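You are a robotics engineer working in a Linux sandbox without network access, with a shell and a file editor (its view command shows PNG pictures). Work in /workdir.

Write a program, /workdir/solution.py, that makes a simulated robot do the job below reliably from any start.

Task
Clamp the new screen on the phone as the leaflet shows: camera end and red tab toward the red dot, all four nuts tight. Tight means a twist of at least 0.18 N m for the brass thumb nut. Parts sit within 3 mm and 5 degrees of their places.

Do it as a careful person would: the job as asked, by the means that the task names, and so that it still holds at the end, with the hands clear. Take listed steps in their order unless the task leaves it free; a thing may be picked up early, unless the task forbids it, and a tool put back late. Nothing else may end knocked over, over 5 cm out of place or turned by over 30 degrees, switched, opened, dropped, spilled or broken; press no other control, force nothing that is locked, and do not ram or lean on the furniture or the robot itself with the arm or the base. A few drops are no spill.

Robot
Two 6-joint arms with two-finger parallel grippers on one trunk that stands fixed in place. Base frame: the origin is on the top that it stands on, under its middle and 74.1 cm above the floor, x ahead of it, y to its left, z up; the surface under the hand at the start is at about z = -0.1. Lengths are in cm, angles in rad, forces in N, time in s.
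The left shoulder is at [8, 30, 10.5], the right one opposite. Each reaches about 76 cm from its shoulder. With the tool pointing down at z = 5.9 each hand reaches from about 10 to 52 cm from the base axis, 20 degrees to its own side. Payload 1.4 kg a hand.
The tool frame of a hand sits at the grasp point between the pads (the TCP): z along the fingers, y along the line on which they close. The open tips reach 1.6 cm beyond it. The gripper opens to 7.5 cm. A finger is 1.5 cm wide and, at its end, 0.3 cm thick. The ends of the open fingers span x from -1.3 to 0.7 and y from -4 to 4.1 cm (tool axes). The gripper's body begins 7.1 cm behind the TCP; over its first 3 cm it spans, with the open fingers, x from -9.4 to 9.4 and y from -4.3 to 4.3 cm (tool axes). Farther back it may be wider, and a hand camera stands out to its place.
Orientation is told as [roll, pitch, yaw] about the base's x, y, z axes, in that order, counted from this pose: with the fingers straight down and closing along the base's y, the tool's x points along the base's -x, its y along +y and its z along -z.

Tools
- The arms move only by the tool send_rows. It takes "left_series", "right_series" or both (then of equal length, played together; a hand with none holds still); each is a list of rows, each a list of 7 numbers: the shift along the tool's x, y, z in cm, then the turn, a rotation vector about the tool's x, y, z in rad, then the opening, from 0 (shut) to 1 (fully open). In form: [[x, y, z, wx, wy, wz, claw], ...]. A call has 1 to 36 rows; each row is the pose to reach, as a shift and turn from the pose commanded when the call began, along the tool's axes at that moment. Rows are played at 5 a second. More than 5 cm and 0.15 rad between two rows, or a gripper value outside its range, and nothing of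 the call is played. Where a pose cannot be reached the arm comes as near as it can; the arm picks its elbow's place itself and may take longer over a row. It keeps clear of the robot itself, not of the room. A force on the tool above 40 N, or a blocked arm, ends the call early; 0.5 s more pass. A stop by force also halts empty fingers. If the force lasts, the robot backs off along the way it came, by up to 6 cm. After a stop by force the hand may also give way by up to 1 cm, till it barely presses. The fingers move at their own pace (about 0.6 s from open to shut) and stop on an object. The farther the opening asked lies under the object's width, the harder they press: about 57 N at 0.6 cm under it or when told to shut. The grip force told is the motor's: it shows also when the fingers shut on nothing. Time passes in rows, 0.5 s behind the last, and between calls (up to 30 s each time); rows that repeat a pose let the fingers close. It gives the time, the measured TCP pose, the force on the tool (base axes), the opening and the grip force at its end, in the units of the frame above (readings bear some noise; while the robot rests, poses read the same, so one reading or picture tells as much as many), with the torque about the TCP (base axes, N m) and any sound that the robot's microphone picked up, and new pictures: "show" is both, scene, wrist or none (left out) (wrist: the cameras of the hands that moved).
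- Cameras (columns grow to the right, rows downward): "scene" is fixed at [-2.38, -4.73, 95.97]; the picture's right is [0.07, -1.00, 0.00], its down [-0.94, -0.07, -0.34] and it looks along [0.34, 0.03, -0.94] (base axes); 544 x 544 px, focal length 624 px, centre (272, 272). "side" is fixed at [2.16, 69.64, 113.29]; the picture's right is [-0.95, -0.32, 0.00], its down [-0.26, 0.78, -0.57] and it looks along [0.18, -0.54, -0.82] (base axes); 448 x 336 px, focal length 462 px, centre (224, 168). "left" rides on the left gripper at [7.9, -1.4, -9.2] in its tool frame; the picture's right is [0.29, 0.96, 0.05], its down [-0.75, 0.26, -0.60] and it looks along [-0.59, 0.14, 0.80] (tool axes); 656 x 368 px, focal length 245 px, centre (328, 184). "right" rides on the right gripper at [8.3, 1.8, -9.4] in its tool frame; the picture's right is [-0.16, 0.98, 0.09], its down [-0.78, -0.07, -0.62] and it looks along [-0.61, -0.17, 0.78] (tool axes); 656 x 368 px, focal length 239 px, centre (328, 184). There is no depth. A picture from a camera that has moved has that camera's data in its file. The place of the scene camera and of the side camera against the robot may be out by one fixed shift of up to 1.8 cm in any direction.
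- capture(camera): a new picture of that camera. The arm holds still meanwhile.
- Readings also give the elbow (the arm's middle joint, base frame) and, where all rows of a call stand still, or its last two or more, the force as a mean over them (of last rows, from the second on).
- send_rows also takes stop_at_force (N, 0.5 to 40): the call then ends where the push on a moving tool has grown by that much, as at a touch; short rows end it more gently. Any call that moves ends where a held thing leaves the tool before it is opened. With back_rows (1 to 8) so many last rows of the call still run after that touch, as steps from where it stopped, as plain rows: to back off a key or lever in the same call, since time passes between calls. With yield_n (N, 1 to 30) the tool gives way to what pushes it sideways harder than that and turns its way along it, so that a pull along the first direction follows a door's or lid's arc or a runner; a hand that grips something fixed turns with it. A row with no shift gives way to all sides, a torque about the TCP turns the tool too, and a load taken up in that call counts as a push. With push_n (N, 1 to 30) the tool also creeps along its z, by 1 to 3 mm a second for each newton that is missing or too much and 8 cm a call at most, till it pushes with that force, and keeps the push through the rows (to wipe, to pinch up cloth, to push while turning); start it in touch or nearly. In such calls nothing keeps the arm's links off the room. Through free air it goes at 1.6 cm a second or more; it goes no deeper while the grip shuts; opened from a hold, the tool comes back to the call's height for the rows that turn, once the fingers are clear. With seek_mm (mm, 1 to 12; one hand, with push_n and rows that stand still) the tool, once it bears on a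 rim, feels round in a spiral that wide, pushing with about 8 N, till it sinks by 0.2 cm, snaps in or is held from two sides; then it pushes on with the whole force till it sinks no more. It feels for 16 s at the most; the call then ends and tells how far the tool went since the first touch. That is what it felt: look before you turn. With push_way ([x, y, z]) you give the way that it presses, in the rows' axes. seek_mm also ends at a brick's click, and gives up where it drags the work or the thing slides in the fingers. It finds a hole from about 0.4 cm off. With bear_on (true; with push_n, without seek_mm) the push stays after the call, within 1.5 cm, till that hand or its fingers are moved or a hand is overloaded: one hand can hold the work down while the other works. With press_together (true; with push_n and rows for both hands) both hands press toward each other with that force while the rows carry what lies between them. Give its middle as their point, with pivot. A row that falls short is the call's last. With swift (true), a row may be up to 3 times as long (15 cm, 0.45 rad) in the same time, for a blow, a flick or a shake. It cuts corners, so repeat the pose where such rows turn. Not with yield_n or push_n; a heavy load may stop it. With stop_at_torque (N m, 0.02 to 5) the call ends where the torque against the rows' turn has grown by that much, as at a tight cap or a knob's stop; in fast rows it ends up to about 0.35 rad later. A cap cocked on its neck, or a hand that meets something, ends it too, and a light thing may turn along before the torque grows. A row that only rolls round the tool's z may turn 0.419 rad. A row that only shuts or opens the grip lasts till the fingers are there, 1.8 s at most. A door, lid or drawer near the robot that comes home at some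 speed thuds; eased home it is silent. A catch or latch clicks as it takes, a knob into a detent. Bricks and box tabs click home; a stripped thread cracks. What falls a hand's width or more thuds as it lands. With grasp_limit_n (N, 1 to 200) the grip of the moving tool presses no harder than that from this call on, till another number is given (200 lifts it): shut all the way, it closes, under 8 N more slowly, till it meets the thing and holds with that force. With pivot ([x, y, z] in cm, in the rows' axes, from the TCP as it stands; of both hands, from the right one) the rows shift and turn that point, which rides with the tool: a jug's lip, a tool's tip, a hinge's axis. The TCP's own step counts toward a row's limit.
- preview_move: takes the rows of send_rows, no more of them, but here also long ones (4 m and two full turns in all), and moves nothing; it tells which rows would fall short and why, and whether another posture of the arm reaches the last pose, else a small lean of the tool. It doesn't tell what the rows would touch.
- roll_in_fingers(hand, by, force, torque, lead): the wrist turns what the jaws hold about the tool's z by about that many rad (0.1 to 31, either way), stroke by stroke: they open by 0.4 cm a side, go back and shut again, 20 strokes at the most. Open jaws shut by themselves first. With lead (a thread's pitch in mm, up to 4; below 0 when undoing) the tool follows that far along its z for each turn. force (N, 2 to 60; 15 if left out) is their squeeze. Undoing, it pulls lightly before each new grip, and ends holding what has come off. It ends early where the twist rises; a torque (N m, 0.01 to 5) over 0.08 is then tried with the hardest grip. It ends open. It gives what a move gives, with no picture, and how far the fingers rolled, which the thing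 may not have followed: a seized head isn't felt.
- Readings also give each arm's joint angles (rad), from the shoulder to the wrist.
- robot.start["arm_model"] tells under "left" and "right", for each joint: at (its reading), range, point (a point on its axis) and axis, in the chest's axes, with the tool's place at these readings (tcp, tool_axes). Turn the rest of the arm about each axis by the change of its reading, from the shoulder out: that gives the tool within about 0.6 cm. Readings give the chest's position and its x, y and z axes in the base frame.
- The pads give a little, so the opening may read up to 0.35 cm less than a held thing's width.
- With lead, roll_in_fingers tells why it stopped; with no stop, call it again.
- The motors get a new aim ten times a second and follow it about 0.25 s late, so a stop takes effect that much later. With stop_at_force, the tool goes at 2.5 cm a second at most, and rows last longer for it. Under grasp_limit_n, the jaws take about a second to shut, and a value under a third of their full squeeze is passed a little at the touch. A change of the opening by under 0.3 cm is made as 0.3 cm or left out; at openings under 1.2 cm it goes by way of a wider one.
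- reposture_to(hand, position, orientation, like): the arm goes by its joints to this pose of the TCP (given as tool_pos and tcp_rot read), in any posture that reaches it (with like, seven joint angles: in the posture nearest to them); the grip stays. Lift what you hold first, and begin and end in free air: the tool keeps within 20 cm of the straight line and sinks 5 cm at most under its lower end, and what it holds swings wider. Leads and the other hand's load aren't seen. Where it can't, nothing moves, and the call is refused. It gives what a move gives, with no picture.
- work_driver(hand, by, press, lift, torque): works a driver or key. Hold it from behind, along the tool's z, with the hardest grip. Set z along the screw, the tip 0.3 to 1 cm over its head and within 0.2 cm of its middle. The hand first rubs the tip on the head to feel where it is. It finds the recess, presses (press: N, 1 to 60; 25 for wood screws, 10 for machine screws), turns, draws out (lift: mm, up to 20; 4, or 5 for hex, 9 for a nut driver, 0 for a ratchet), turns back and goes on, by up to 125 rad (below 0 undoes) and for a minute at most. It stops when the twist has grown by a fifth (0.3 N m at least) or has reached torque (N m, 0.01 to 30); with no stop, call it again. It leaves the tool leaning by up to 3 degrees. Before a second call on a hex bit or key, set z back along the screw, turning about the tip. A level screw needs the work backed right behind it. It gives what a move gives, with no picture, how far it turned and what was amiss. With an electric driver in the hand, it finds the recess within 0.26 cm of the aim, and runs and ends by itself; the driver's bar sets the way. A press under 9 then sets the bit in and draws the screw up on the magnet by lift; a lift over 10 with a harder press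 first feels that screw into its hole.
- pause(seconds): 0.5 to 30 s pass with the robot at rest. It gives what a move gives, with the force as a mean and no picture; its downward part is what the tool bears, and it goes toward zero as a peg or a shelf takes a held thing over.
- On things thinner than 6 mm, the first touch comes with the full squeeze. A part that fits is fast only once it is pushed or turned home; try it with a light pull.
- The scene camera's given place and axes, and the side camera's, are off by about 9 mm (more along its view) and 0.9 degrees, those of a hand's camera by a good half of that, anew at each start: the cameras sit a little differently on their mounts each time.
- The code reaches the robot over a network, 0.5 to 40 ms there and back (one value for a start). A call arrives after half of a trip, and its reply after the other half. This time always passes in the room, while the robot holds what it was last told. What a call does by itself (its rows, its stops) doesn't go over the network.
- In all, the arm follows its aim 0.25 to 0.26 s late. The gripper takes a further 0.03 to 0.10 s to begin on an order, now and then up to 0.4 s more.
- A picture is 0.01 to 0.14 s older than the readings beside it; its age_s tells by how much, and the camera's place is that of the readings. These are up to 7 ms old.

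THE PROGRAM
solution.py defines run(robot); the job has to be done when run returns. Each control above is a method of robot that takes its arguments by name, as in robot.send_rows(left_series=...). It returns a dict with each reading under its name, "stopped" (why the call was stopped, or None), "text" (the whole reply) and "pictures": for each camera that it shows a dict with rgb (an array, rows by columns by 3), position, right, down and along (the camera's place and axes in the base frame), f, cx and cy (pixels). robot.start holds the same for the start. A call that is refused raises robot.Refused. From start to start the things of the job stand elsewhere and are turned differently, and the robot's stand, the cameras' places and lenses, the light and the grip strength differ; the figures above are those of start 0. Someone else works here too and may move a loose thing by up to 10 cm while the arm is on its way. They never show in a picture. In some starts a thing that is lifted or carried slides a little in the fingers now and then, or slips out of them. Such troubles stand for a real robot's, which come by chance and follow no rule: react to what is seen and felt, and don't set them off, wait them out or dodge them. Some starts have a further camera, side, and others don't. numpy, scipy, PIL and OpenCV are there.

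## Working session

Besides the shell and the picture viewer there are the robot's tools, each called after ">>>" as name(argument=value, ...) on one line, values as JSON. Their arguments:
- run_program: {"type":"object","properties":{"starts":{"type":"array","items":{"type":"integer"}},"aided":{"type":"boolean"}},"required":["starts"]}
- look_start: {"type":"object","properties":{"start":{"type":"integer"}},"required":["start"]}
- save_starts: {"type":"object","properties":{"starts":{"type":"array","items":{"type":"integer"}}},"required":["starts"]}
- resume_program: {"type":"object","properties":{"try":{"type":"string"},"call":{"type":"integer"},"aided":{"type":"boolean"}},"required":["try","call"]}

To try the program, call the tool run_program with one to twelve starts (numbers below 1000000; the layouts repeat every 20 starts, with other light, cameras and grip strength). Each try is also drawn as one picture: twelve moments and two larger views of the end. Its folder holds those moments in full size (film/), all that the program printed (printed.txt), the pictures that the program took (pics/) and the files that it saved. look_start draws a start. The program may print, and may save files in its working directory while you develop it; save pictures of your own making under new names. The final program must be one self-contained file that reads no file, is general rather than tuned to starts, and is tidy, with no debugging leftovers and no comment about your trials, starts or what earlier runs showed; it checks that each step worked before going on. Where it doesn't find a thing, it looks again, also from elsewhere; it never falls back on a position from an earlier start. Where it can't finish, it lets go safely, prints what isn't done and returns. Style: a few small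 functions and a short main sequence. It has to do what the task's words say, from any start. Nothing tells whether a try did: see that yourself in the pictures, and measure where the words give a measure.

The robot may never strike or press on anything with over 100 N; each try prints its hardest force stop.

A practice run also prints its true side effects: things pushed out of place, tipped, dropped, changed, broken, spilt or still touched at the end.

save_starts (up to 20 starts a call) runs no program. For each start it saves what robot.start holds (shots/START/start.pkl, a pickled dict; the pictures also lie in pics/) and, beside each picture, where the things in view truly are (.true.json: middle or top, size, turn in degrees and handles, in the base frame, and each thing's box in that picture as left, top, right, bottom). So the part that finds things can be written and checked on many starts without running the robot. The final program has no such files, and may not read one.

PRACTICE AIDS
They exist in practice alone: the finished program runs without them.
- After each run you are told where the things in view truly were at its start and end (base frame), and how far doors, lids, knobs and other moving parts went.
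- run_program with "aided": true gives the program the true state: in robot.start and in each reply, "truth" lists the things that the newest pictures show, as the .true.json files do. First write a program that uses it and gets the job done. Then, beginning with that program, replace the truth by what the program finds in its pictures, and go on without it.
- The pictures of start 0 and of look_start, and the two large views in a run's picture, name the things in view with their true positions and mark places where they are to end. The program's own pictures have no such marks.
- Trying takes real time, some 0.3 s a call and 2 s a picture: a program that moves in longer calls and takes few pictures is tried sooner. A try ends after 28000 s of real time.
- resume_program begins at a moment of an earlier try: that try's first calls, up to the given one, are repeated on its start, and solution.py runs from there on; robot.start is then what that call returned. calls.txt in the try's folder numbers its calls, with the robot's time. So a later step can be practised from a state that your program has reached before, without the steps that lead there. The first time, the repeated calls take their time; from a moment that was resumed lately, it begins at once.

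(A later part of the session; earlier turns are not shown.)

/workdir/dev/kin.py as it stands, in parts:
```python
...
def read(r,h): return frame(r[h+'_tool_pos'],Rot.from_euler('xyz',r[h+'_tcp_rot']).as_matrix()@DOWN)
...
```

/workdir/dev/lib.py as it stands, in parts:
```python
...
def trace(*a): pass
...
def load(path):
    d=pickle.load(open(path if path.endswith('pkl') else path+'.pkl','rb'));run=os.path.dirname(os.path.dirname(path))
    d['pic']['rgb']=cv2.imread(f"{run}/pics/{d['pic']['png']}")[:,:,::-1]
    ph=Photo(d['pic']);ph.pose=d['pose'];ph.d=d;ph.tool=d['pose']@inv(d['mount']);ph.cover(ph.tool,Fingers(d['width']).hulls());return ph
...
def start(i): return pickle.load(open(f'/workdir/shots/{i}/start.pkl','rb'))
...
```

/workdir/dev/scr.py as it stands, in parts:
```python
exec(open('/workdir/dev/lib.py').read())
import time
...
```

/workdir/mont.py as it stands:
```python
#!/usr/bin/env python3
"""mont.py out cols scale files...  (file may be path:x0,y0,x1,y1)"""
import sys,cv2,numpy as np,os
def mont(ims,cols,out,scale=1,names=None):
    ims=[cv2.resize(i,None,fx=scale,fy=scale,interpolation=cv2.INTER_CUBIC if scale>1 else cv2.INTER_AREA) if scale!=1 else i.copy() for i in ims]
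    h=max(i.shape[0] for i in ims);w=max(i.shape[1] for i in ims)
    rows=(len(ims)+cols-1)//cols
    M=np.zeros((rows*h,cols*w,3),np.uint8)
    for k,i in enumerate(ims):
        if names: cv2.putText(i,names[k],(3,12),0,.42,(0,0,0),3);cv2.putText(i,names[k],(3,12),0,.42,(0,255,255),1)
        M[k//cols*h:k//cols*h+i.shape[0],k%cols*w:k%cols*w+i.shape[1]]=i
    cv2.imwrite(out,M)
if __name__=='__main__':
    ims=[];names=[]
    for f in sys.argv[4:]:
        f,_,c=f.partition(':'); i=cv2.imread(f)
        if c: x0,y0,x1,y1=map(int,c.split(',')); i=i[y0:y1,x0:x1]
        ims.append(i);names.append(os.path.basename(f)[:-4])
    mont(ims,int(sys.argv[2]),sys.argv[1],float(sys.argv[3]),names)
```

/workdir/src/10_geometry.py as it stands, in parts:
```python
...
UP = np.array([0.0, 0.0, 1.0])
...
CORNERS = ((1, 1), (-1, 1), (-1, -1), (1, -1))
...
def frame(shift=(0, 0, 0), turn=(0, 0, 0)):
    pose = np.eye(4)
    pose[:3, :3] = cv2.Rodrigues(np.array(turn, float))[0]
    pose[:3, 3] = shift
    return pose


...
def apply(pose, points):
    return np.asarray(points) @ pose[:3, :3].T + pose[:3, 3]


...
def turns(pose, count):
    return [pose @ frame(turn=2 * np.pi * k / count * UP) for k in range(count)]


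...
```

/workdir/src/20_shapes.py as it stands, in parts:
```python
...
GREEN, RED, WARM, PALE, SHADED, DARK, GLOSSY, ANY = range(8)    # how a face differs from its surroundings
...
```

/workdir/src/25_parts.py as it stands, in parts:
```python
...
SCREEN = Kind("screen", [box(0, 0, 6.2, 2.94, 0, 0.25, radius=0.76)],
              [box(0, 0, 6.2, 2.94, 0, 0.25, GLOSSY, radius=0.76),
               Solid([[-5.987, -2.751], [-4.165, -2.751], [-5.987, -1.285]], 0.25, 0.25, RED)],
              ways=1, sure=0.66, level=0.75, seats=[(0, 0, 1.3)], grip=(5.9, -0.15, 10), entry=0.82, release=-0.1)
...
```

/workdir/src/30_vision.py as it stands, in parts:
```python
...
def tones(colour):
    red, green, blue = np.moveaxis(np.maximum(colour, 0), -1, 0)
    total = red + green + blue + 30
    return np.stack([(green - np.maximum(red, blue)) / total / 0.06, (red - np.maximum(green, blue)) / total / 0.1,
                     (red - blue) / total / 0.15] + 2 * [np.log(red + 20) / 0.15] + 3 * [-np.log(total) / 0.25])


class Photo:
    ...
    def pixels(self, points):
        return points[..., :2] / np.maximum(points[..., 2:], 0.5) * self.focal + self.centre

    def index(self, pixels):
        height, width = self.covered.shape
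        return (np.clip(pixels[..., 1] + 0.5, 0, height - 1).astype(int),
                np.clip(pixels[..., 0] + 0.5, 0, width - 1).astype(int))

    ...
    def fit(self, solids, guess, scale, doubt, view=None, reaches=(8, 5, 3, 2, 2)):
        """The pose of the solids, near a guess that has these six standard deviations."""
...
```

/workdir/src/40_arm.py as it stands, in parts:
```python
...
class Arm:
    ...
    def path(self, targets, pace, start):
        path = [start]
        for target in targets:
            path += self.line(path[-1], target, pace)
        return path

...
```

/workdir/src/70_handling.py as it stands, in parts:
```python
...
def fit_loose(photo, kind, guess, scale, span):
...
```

View /workdir/v/m.png

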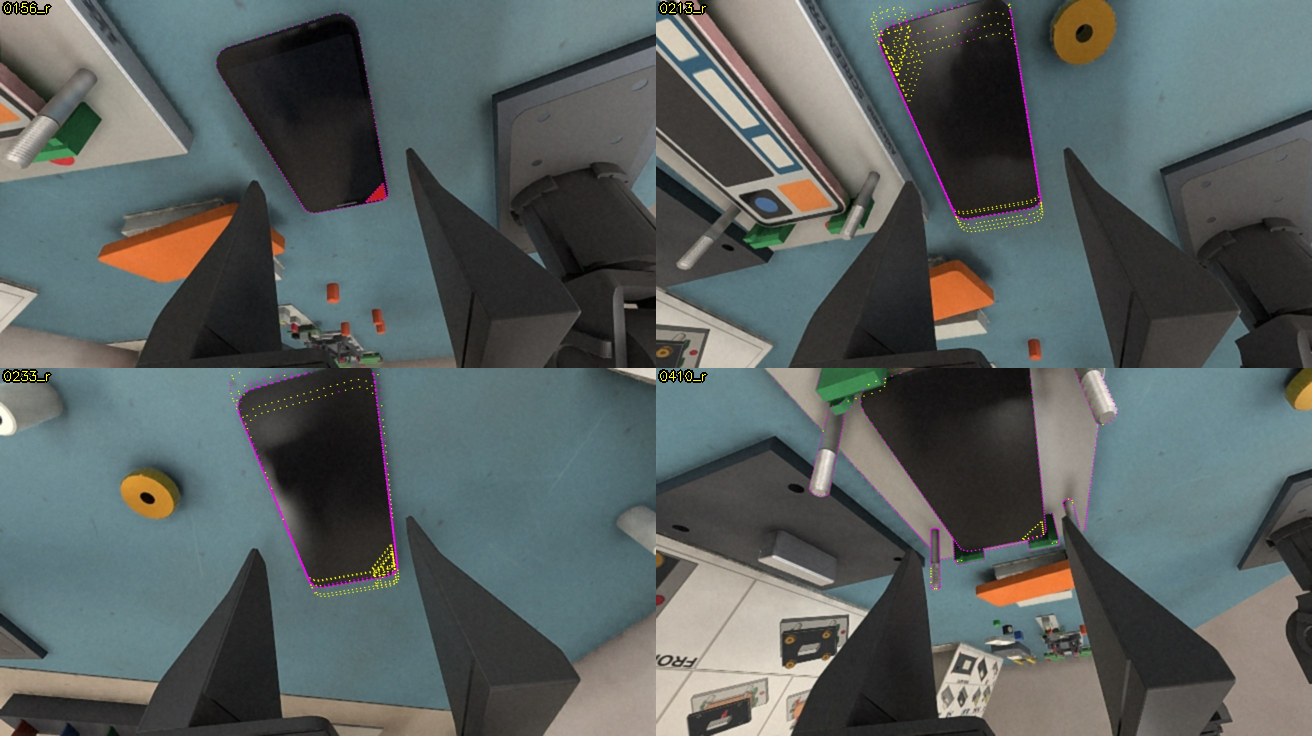

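```bash
cd /workdir && cat > dev/tab.py <<'EOF'
exec(open('/workdir/dev/lib.py').read())
from multiprocessing import Pool
def jobs():
    for f in sorted(glob.glob('/workdir/runs/0[34]*/trace.txt')):
        for l in open(f):
            m=re.match(r'\[(\d+) \S+\s+see screen (\S+) .*\[\(\[(.*)\], (\S+), (\d+)\)\]',l)
            if m:
                p=glob.glob(os.path.dirname(f)+'/dbg/%04d_[lr].pkl'%int(m.group(1)))
                if p: yield p[0],float(m.group(2)),[float(x) for x in m.group(3).split(',')],float(m.group(4)),int(m.group(5))
def one(j):
    p,sh,c,yaw,t=j
    try: ph=load(p)
    except Exception as e: return None
    sc=ph.d['state'][16]
    f=fit_loose(ph,SCREEN,frame(c,np.radians(yaw)*UP),sc,2.5)
    pts=np.array([[a*5.4,b*2.25,0.25] for a,b in CORNERS])*sc
    ix=ph.index(ph.pixels(apply(inv(ph.pose)@f.pose,pts)))
    tab=ph.fit(SCREEN.solids[1:],f.pose,sc,[0.03]*3+[0.001]*3,reaches=(3,2))
    return p[14:],t,round(f.share,2),ph.tones[RED][ix].round(1),ph.covered[ix],round(tab.share,2),tab.count
with Pool(8) as P: R=[r for r in P.map(one,list(jobs())) if r]
R.sort(key=lambda r:r[3][2])
print(len(R))
for r in R[:30]: print(*r)
print(np.percentile([r[3][2] for r in R],[10,50,90]), np.sort([max(r[3][[0,1,3]]) for r in R])[-10:])
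EOF
python3 dev/tab.py
```

```text
309
031_start70/dbg/0086_l.pkl 0 0.51 [-0.1  1.9 -0.8 -0.1] [0 0 0 0] 0.0 0
031_start70/dbg/0259_l.pkl 0 0.48 [-0.1  1.4 -0.7 -0.1] [0 0 0 0] 0.0 4
035_start79/dbg/0171_l.pkl 0 0.96 [ 0.3 -1.  -0.5  0.3] [0 1 1 0] 0.0 0
039_start91/dbg/0074_r.pkl 14 0.82 [-0.3  0.2 -0.  -0.1] [0 0 0 0] 0.08 3
041_start111/dbg/0091_r.pkl 0 0.83 [0.1 0.4 0.  0.3] [0 0 0 0] 0.35 9
042_start110/dbg/0146_l.pkl 7 0.94 [0.3 0.1 0.  0.2] [0 1 1 0] 0.0 0
042_start110/dbg/0148_l.pkl 7 0.96 [0.2 0.2 0.  0.3] [0 1 1 0] 0.0 0
042_start86/dbg/0235_r.pkl 180 0.8 [0.2 0.  0.  0.2] [0 0 0 0] 0.0 1
035_start69/dbg/0250_l.pkl 11 0.91 [0.2 0.1 0.1 0.2] [0 1 1 0] 0.0 0
041_start111/dbg/0089_r.pkl 0 0.83 [0.3 0.3 0.1 0.3] [0 1 0 0] 0.32 8
042_start86/dbg/0215_r.pkl 180 0.78 [0.2 0.4 0.1 0.1] [0 0 0 0] 0.08 3
042_start86/dbg/0233_r.pkl 180 0.78 [0.2 0.2 0.1 0.3] [0 0 0 0] 0.0 2
042_start93/dbg/0187_l.pkl 0 0.95 [0.3 0.3 0.1 0.2] [0 0 1 0] 0.0 0
042_start86/dbg/0213_r.pkl 180 0.78 [0.2 0.3 0.2 0.1] [0 0 0 0] 0.13 4
042_start93/dbg/0614_l.pkl 0 0.95 [0.3 0.1 0.2 0.1] [0 1 1 0] 0.0 0
042_start93/dbg/0400_l.pkl 0 0.77 [-0.1 -1.8  0.3  0.2] [0 1 1 0] 0.0 0
042_start93/dbg/0402_l.pkl 0 0.95 [0.3 0.2 0.3 0.1] [0 1 1 0] 0.0 0
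042_start99/dbg/0908_l.pkl 0 0.95 [0.4 0.3 0.3 0.1] [0 1 1 0] 0.0 0
042_start99/dbg/0238_l.pkl 7 0.73 [0.1 1.1 1.1 0.5] [0 0 0 0] 0.0 2
042_start99/dbg/0319_r.pkl 0 0.97 [-0.1 -0.3  1.2  0.1] [0 0 0 0] 0.84 19
042_start99/dbg/0670_r.pkl 0 0.94 [-0.2  0.2  1.6  0.1] [0 0 0 0] 0.84 19
042_start110/dbg/0190_l.pkl 0 0.89 [0.2 0.1 1.8 0.3] [0 0 0 0] 0.39 12
042_start110/dbg/0188_l.pkl 0 0.93 [0.3 0.1 1.9 0.2] [0 0 0 0] 0.54 15
042_start99/dbg/0668_r.pkl 0 0.91 [0.3 0.3 1.9 0.2] [0 0 0 1] 0.79 19
039_start70/dbg/0077_l.pkl 0 0.42 [-0.1  2.1  2.2 -0.1] [1 0 0 0] -0.0 5
042_start99/dbg/0910_l.pkl 0 0.97 [0.5 0.3 2.2 0.5] [0 0 0 0] 0.82 18
042_start110/dbg/0087_l.pkl 0 0.93 [0.3 0.2 2.5 0.1] [0 0 0 0] 0.86 20
042_start99/dbg/0825_l.pkl 0 0.97 [0.5 0.3 2.5 0.5] [0 0 0 0] 0.81 17
031_start70/dbg/0422_l.pkl 0 0.55 [-0.1  1.7  2.6 -0.1] [0 0 0 0] 0.13 8
042_start98/dbg/0216_l.pkl 0 0.96 [0.3 0.3 2.6 0.2] [0 0 1 0] 0.0 0
[2.76 4.   5.7 ] [0.6 0.6 0.7 1.1 1.4 1.4 1.7 1.9 2.  2.1]
```

```bash
cd /workdir && cat > /tmp/a.py <<'EOF'
exec(open('/workdir/dev/lib.py').read())
fs=[]
for k,p in enumerate(['041_start111/dbg/0089_r','039_start91/dbg/0074_r','042_start99/dbg/0238_l','042_start99/dbg/0319_r','042_start110/dbg/0190_l','042_start110/dbg/0146_l']):
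    ph=load('/workdir/runs/'+p); cv2.imwrite(f'v/t{k}.png',ph.d['pic']['rgb'][:,:,::-1]); fs.append(f'v/t{k}.png')
os.system('./mont.py v/m.png 2 1 '+' '.join(fs))
EOF
python3 /tmp/a.py
```

```text
(no output)
```

View /workdir/v/m.png

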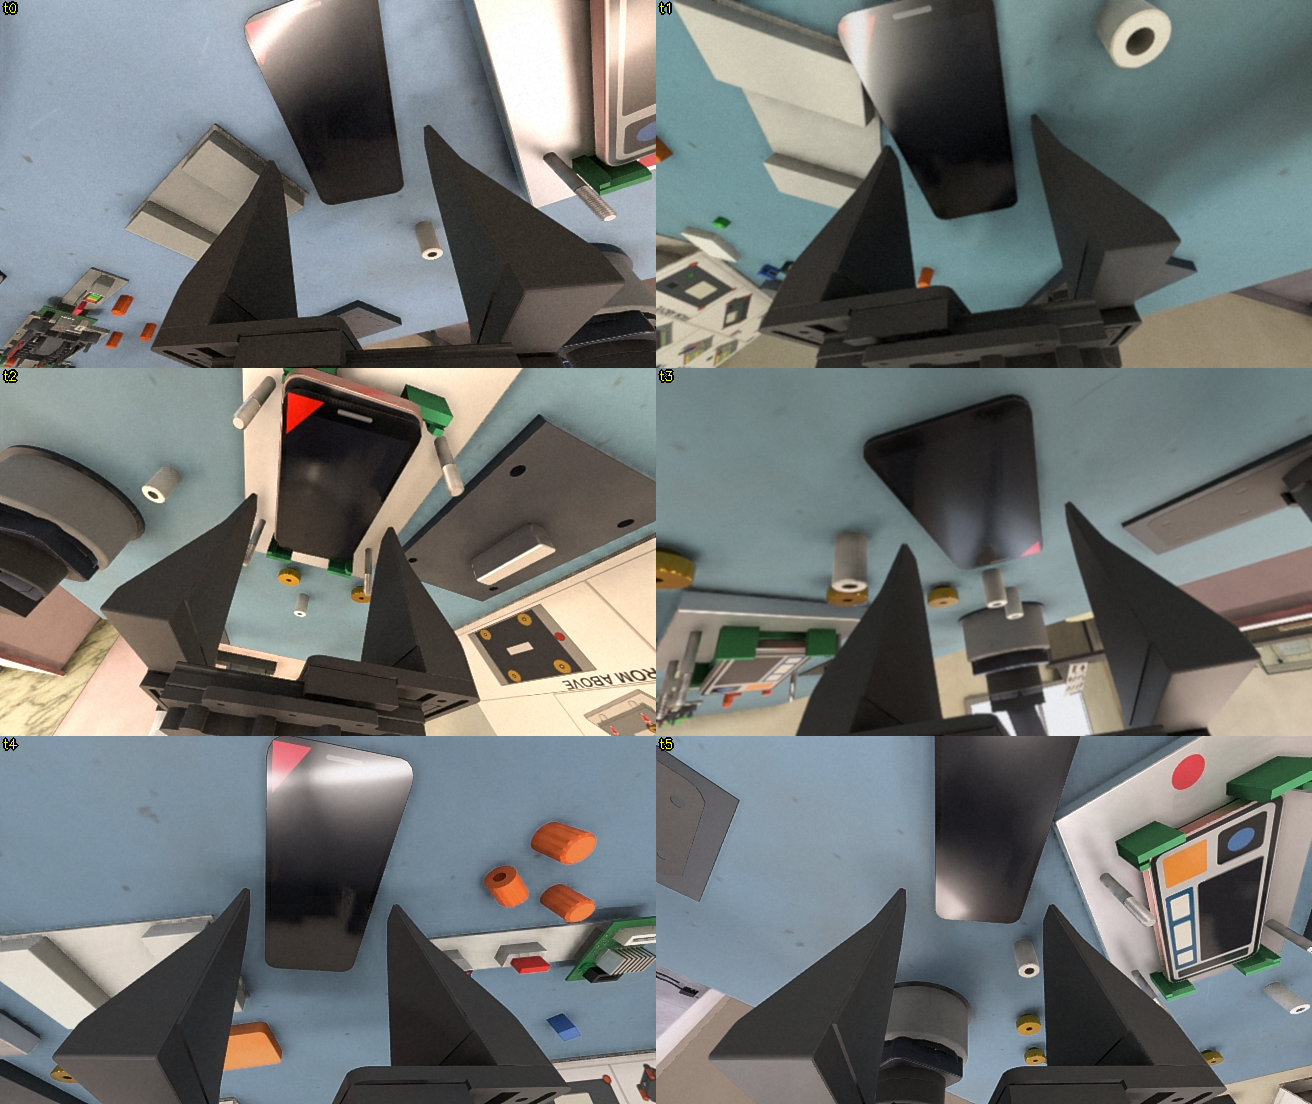

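```bash
cd /workdir && python3 - <<'EOF'
s=open('dev/tab.py').read()
a=s.index("    pts=np.array"); 
s=s[:a]+'''    tab=SCREEN.solids[1].marks*[0.97,0.95,1]+0.25*UP
    at=ph.index(ph.pixels(np.array([apply(inv(ph.pose)@t_,tab*sc) for t_ in turns(f.pose,2)])))
    return p[14:],t,round(f.share,2),(ph.tones[RED][at]*(ph.covered[at]==0)).max(1).round(1),ph.rgb[at][...,0].max(1).round(),ph.covered[at].mean(1).round(1)
with Pool(8) as P: R=[r for r in P.map(one,list(jobs())) if r]
R.sort(key=lambda r:r[3][0])
for r in R[:24]: print(*r)
print(np.sort([r[3][1] for r in R])[-14:]); print(np.sort([r[4][0] for r in R if r[5][0]<0.5])[:20]); print(np.percentile([r[4][1] for r in R],[10,25,50,75,90]))
'''
open('dev/tab.py','w').write(s)
EOF
python3 dev/tab.py
```

```text
035_start79/dbg/0171_l.pkl 0 0.96 [-0.   0.4] [27. 44.] [1. 0.]
042_start110/dbg/0146_l.pkl 7 0.94 [0.  0.3] [83. 61.] [1. 0.]
042_start110/dbg/0148_l.pkl 7 0.96 [0.  0.3] [83. 52.] [1. 0.]
042_start93/dbg/0400_l.pkl 0 0.77 [0.  0.4] [ 88. 131.] [1. 0.]
042_start93/dbg/0402_l.pkl 0 0.95 [0.  0.4] [ 44. 113.] [1. 0.]
042_start93/dbg/0614_l.pkl 0 0.95 [0.  0.4] [ 90. 212.] [1. 0.]
042_start86/dbg/0233_r.pkl 180 0.78 [0.1 0.3] [75. 51.] [0. 0.]
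035_start69/dbg/0250_l.pkl 11 0.91 [0.2 0.4] [191.  47.] [0.8 0. ]
042_start86/dbg/0235_r.pkl 180 0.8 [0.2 0.4] [64. 42.] [0. 0.]
042_start86/dbg/0213_r.pkl 180 0.78 [0.3 0.2] [41. 70.] [0. 0.]
042_start86/dbg/0215_r.pkl 180 0.78 [0.3 0.2] [30. 54.] [0. 0.]
042_start93/dbg/0187_l.pkl 0 0.95 [0.4 0.3] [199. 204.] [0.8 0. ]
039_start91/dbg/0074_r.pkl 14 0.82 [0.5 0.1] [232.  23.] [0. 0.]
042_start99/dbg/0908_l.pkl 0 0.95 [0.5 0.5] [198.  62.] [0.9 0. ]
041_start111/dbg/0089_r.pkl 0 0.83 [1.3 0.4] [255.  48.] [0. 0.]
041_start111/dbg/0091_r.pkl 0 0.83 [1.3 0.4] [255.  54.] [0. 0.]
042_start99/dbg/0319_r.pkl 0 0.97 [1.5 0.4] [232.  27.] [0. 0.]
042_start99/dbg/0668_r.pkl 0 0.91 [1.9 0.4] [251.  74.] [0. 0.]
042_start99/dbg/0670_r.pkl 0 0.94 [2.1 0.3] [252.  34.] [0. 0.]
042_start110/dbg/0188_l.pkl 0 0.93 [2.2 0.3] [241.  60.] [0. 0.]
042_start110/dbg/0190_l.pkl 0 0.89 [2.3 0.3] [243.  59.] [0. 0.]
039_start70/dbg/0077_l.pkl 0 0.42 [ 2.4 -0. ] [189. 142.] [0.  0.8]
031_start70/dbg/0158_l.pkl 0 0.81 [ 2.8 -0. ] [166.  52.] [0. 1.]
031_start70/dbg/0160_l.pkl 0 0.91 [2.9 0. ] [226.  58.] [0. 0.]
[0.5 0.6 0.6 0.6 0.6 0.6 0.6 0.6 0.6 0.6 0.6 0.6 0.6 0.7]
[ 30.  41.  64.  75. 117. 117. 118. 120. 120. 123. 124. 126. 129. 131. 132. 132. 133. 133. 135. 135.]
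[ 39.  52.  72. 135. 198.]
```

```bash
cd /workdir && cat dev/p1.py ed.py; python3 -c "
import pickle;d=pickle.load(open('shots/0/start.pkl','rb'));m=d['arm_model']['left']
for k in m: print(k,m[k])"
```

```text
exec(open('/workdir/dev/lib.py').read())
import time
def trace(*a):
    if a[0]=='PLAN': OUT.append(f"{a[1][:2]}{a[2]:.0f}{a[3][0].upper()}{a[4] or ''} r{a[5][1]}/{a[5][2]}>{'' if a[7] else a[6][0]}r{a[6][1]}/{a[6][2]}")
def trace_photo(*a): pass
def park(room,*arms):
    for a in arms: a.joints=a.solve(a.berth)[0]
class Rob:
    def preview_move(s,**k): return dict(text="")
    def capture(s,camera): return s.start
for i in map(int,sys.argv[1:]):
    rob=Rob();rob.start=start(i);T=truth(i);room=Room(rob);sc=T['base'][0]['size'][0]/19;OUT=[];t0=time.time()
    ph=room.scene();room.note(ph,[LEAFLET,BASE]);B=raised(T['base'][0]['pose'],SLAB*sc)
    room.scene_error=frame((B-room.sightings[BASE][0][1])[:3,3]);room.survey=Survey(room.arms,B,sc);room.sightings[BASE]=[(1,B)]
    room.sightings[LEAFLET]=[(1,T['leaflet'][0]['pose'] if 'leaflet' in T else room.scene_error@room.sightings[LEAFLET][0][1])]
    T2=truth(i+20)
    for k in PARTS: room.sightings[k]=[(1,t['pose']) for t in max(T.get(k.name,[]),T2.get(k.name,[]),key=len)]
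    room.note=lambda *a:None
    for kind in PARTS:
        n=0
        while room.sightings[kind] and n<3*len(kind.seats):
            n+=1
            try: m=plan(room,kind,room.sightings[kind][0][1])
            except Trouble as e: OUT.append('FAIL');room.sightings[kind].pop(0);continue
            room.sightings[kind].pop(0)
            if m.seat: room.placed.append((kind,m.seat))
            else: room.sightings[kind].insert(0,(1,m.end))
    print(i,f'{time.time()-t0:.0f}s',[[len(stroke(room,a,s)) for a in room.arms] for s in NUT.seats],' | '.join(o for o in OUT if '[' in o or o=='FAIL' or int(re.search(r'\d+',o)[0])>5),flush=True)
import glob
def sub(a, b):
    hits=[p for p in sorted(glob.glob('/workdir/src/*.py')) if a in open(p).read()]
    assert len(hits)==1 and open(hits[0]).read().count(a)==1,(hits,a)
    s=open(hits[0]).read();open(hits[0],'w').write(s.replace(a,b))
def fn(name, text):
    """replace a whole def (top level or method) by text"""
    import re
    for p in sorted(glob.glob('/workdir/src/*.py')):
        s=open(p).read();m=re.search(r'^( *)def '+name+r'\(.*\n(?:\1 +.*\n|\n(?=\1 ))*',s,re.M)
        if m: open(p,'w').write(s[:m.start()]+text.lstrip('\n')+(s[m.end():] if text else s[m.end():].lstrip('\n')));return
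    raise KeyError(name)
at [0.01326, 0.43773, 0.0, 1.33989, 1.37305, 1.55387, 0.0192]
range [[-2.58309, 3.01942], [-1.53589, 2.05949], [0.0, 0.0], [0.03491, 3.05433], [-1.53589, 1.53589], [0.03491, 3.10669], [-2.05949, 2.05949]]
point [[6.0, 30.0, -4.09], [8.0, 29.97, 0.0], [8.0, 29.97, 0.0], [19.19, 29.82, 23.91], [44.4, 29.49, 24.76], [48.28, 29.44, 17.32], [44.3, 29.43, 13.83]]
axis [[0.0, 0.0, -1.0], [0.0132, 0.9999, 0.0], [0.0, 0.0, 0.0], [0.0132, 0.9999, 0.0], [0.0132, 0.9999, 0.0], [0.9999, -0.0132, -0.0091], [0.0093, 0.0168, 0.9998]]
slides [False, False, False, False, False, False, False]
tcp [39.78, 29.19, 0.77]
tool_axes [[-0.9999, -0.0059, 0.0094], [-0.006, 0.9998, -0.0167], [-0.0093, -0.0168, -0.9998]]
```

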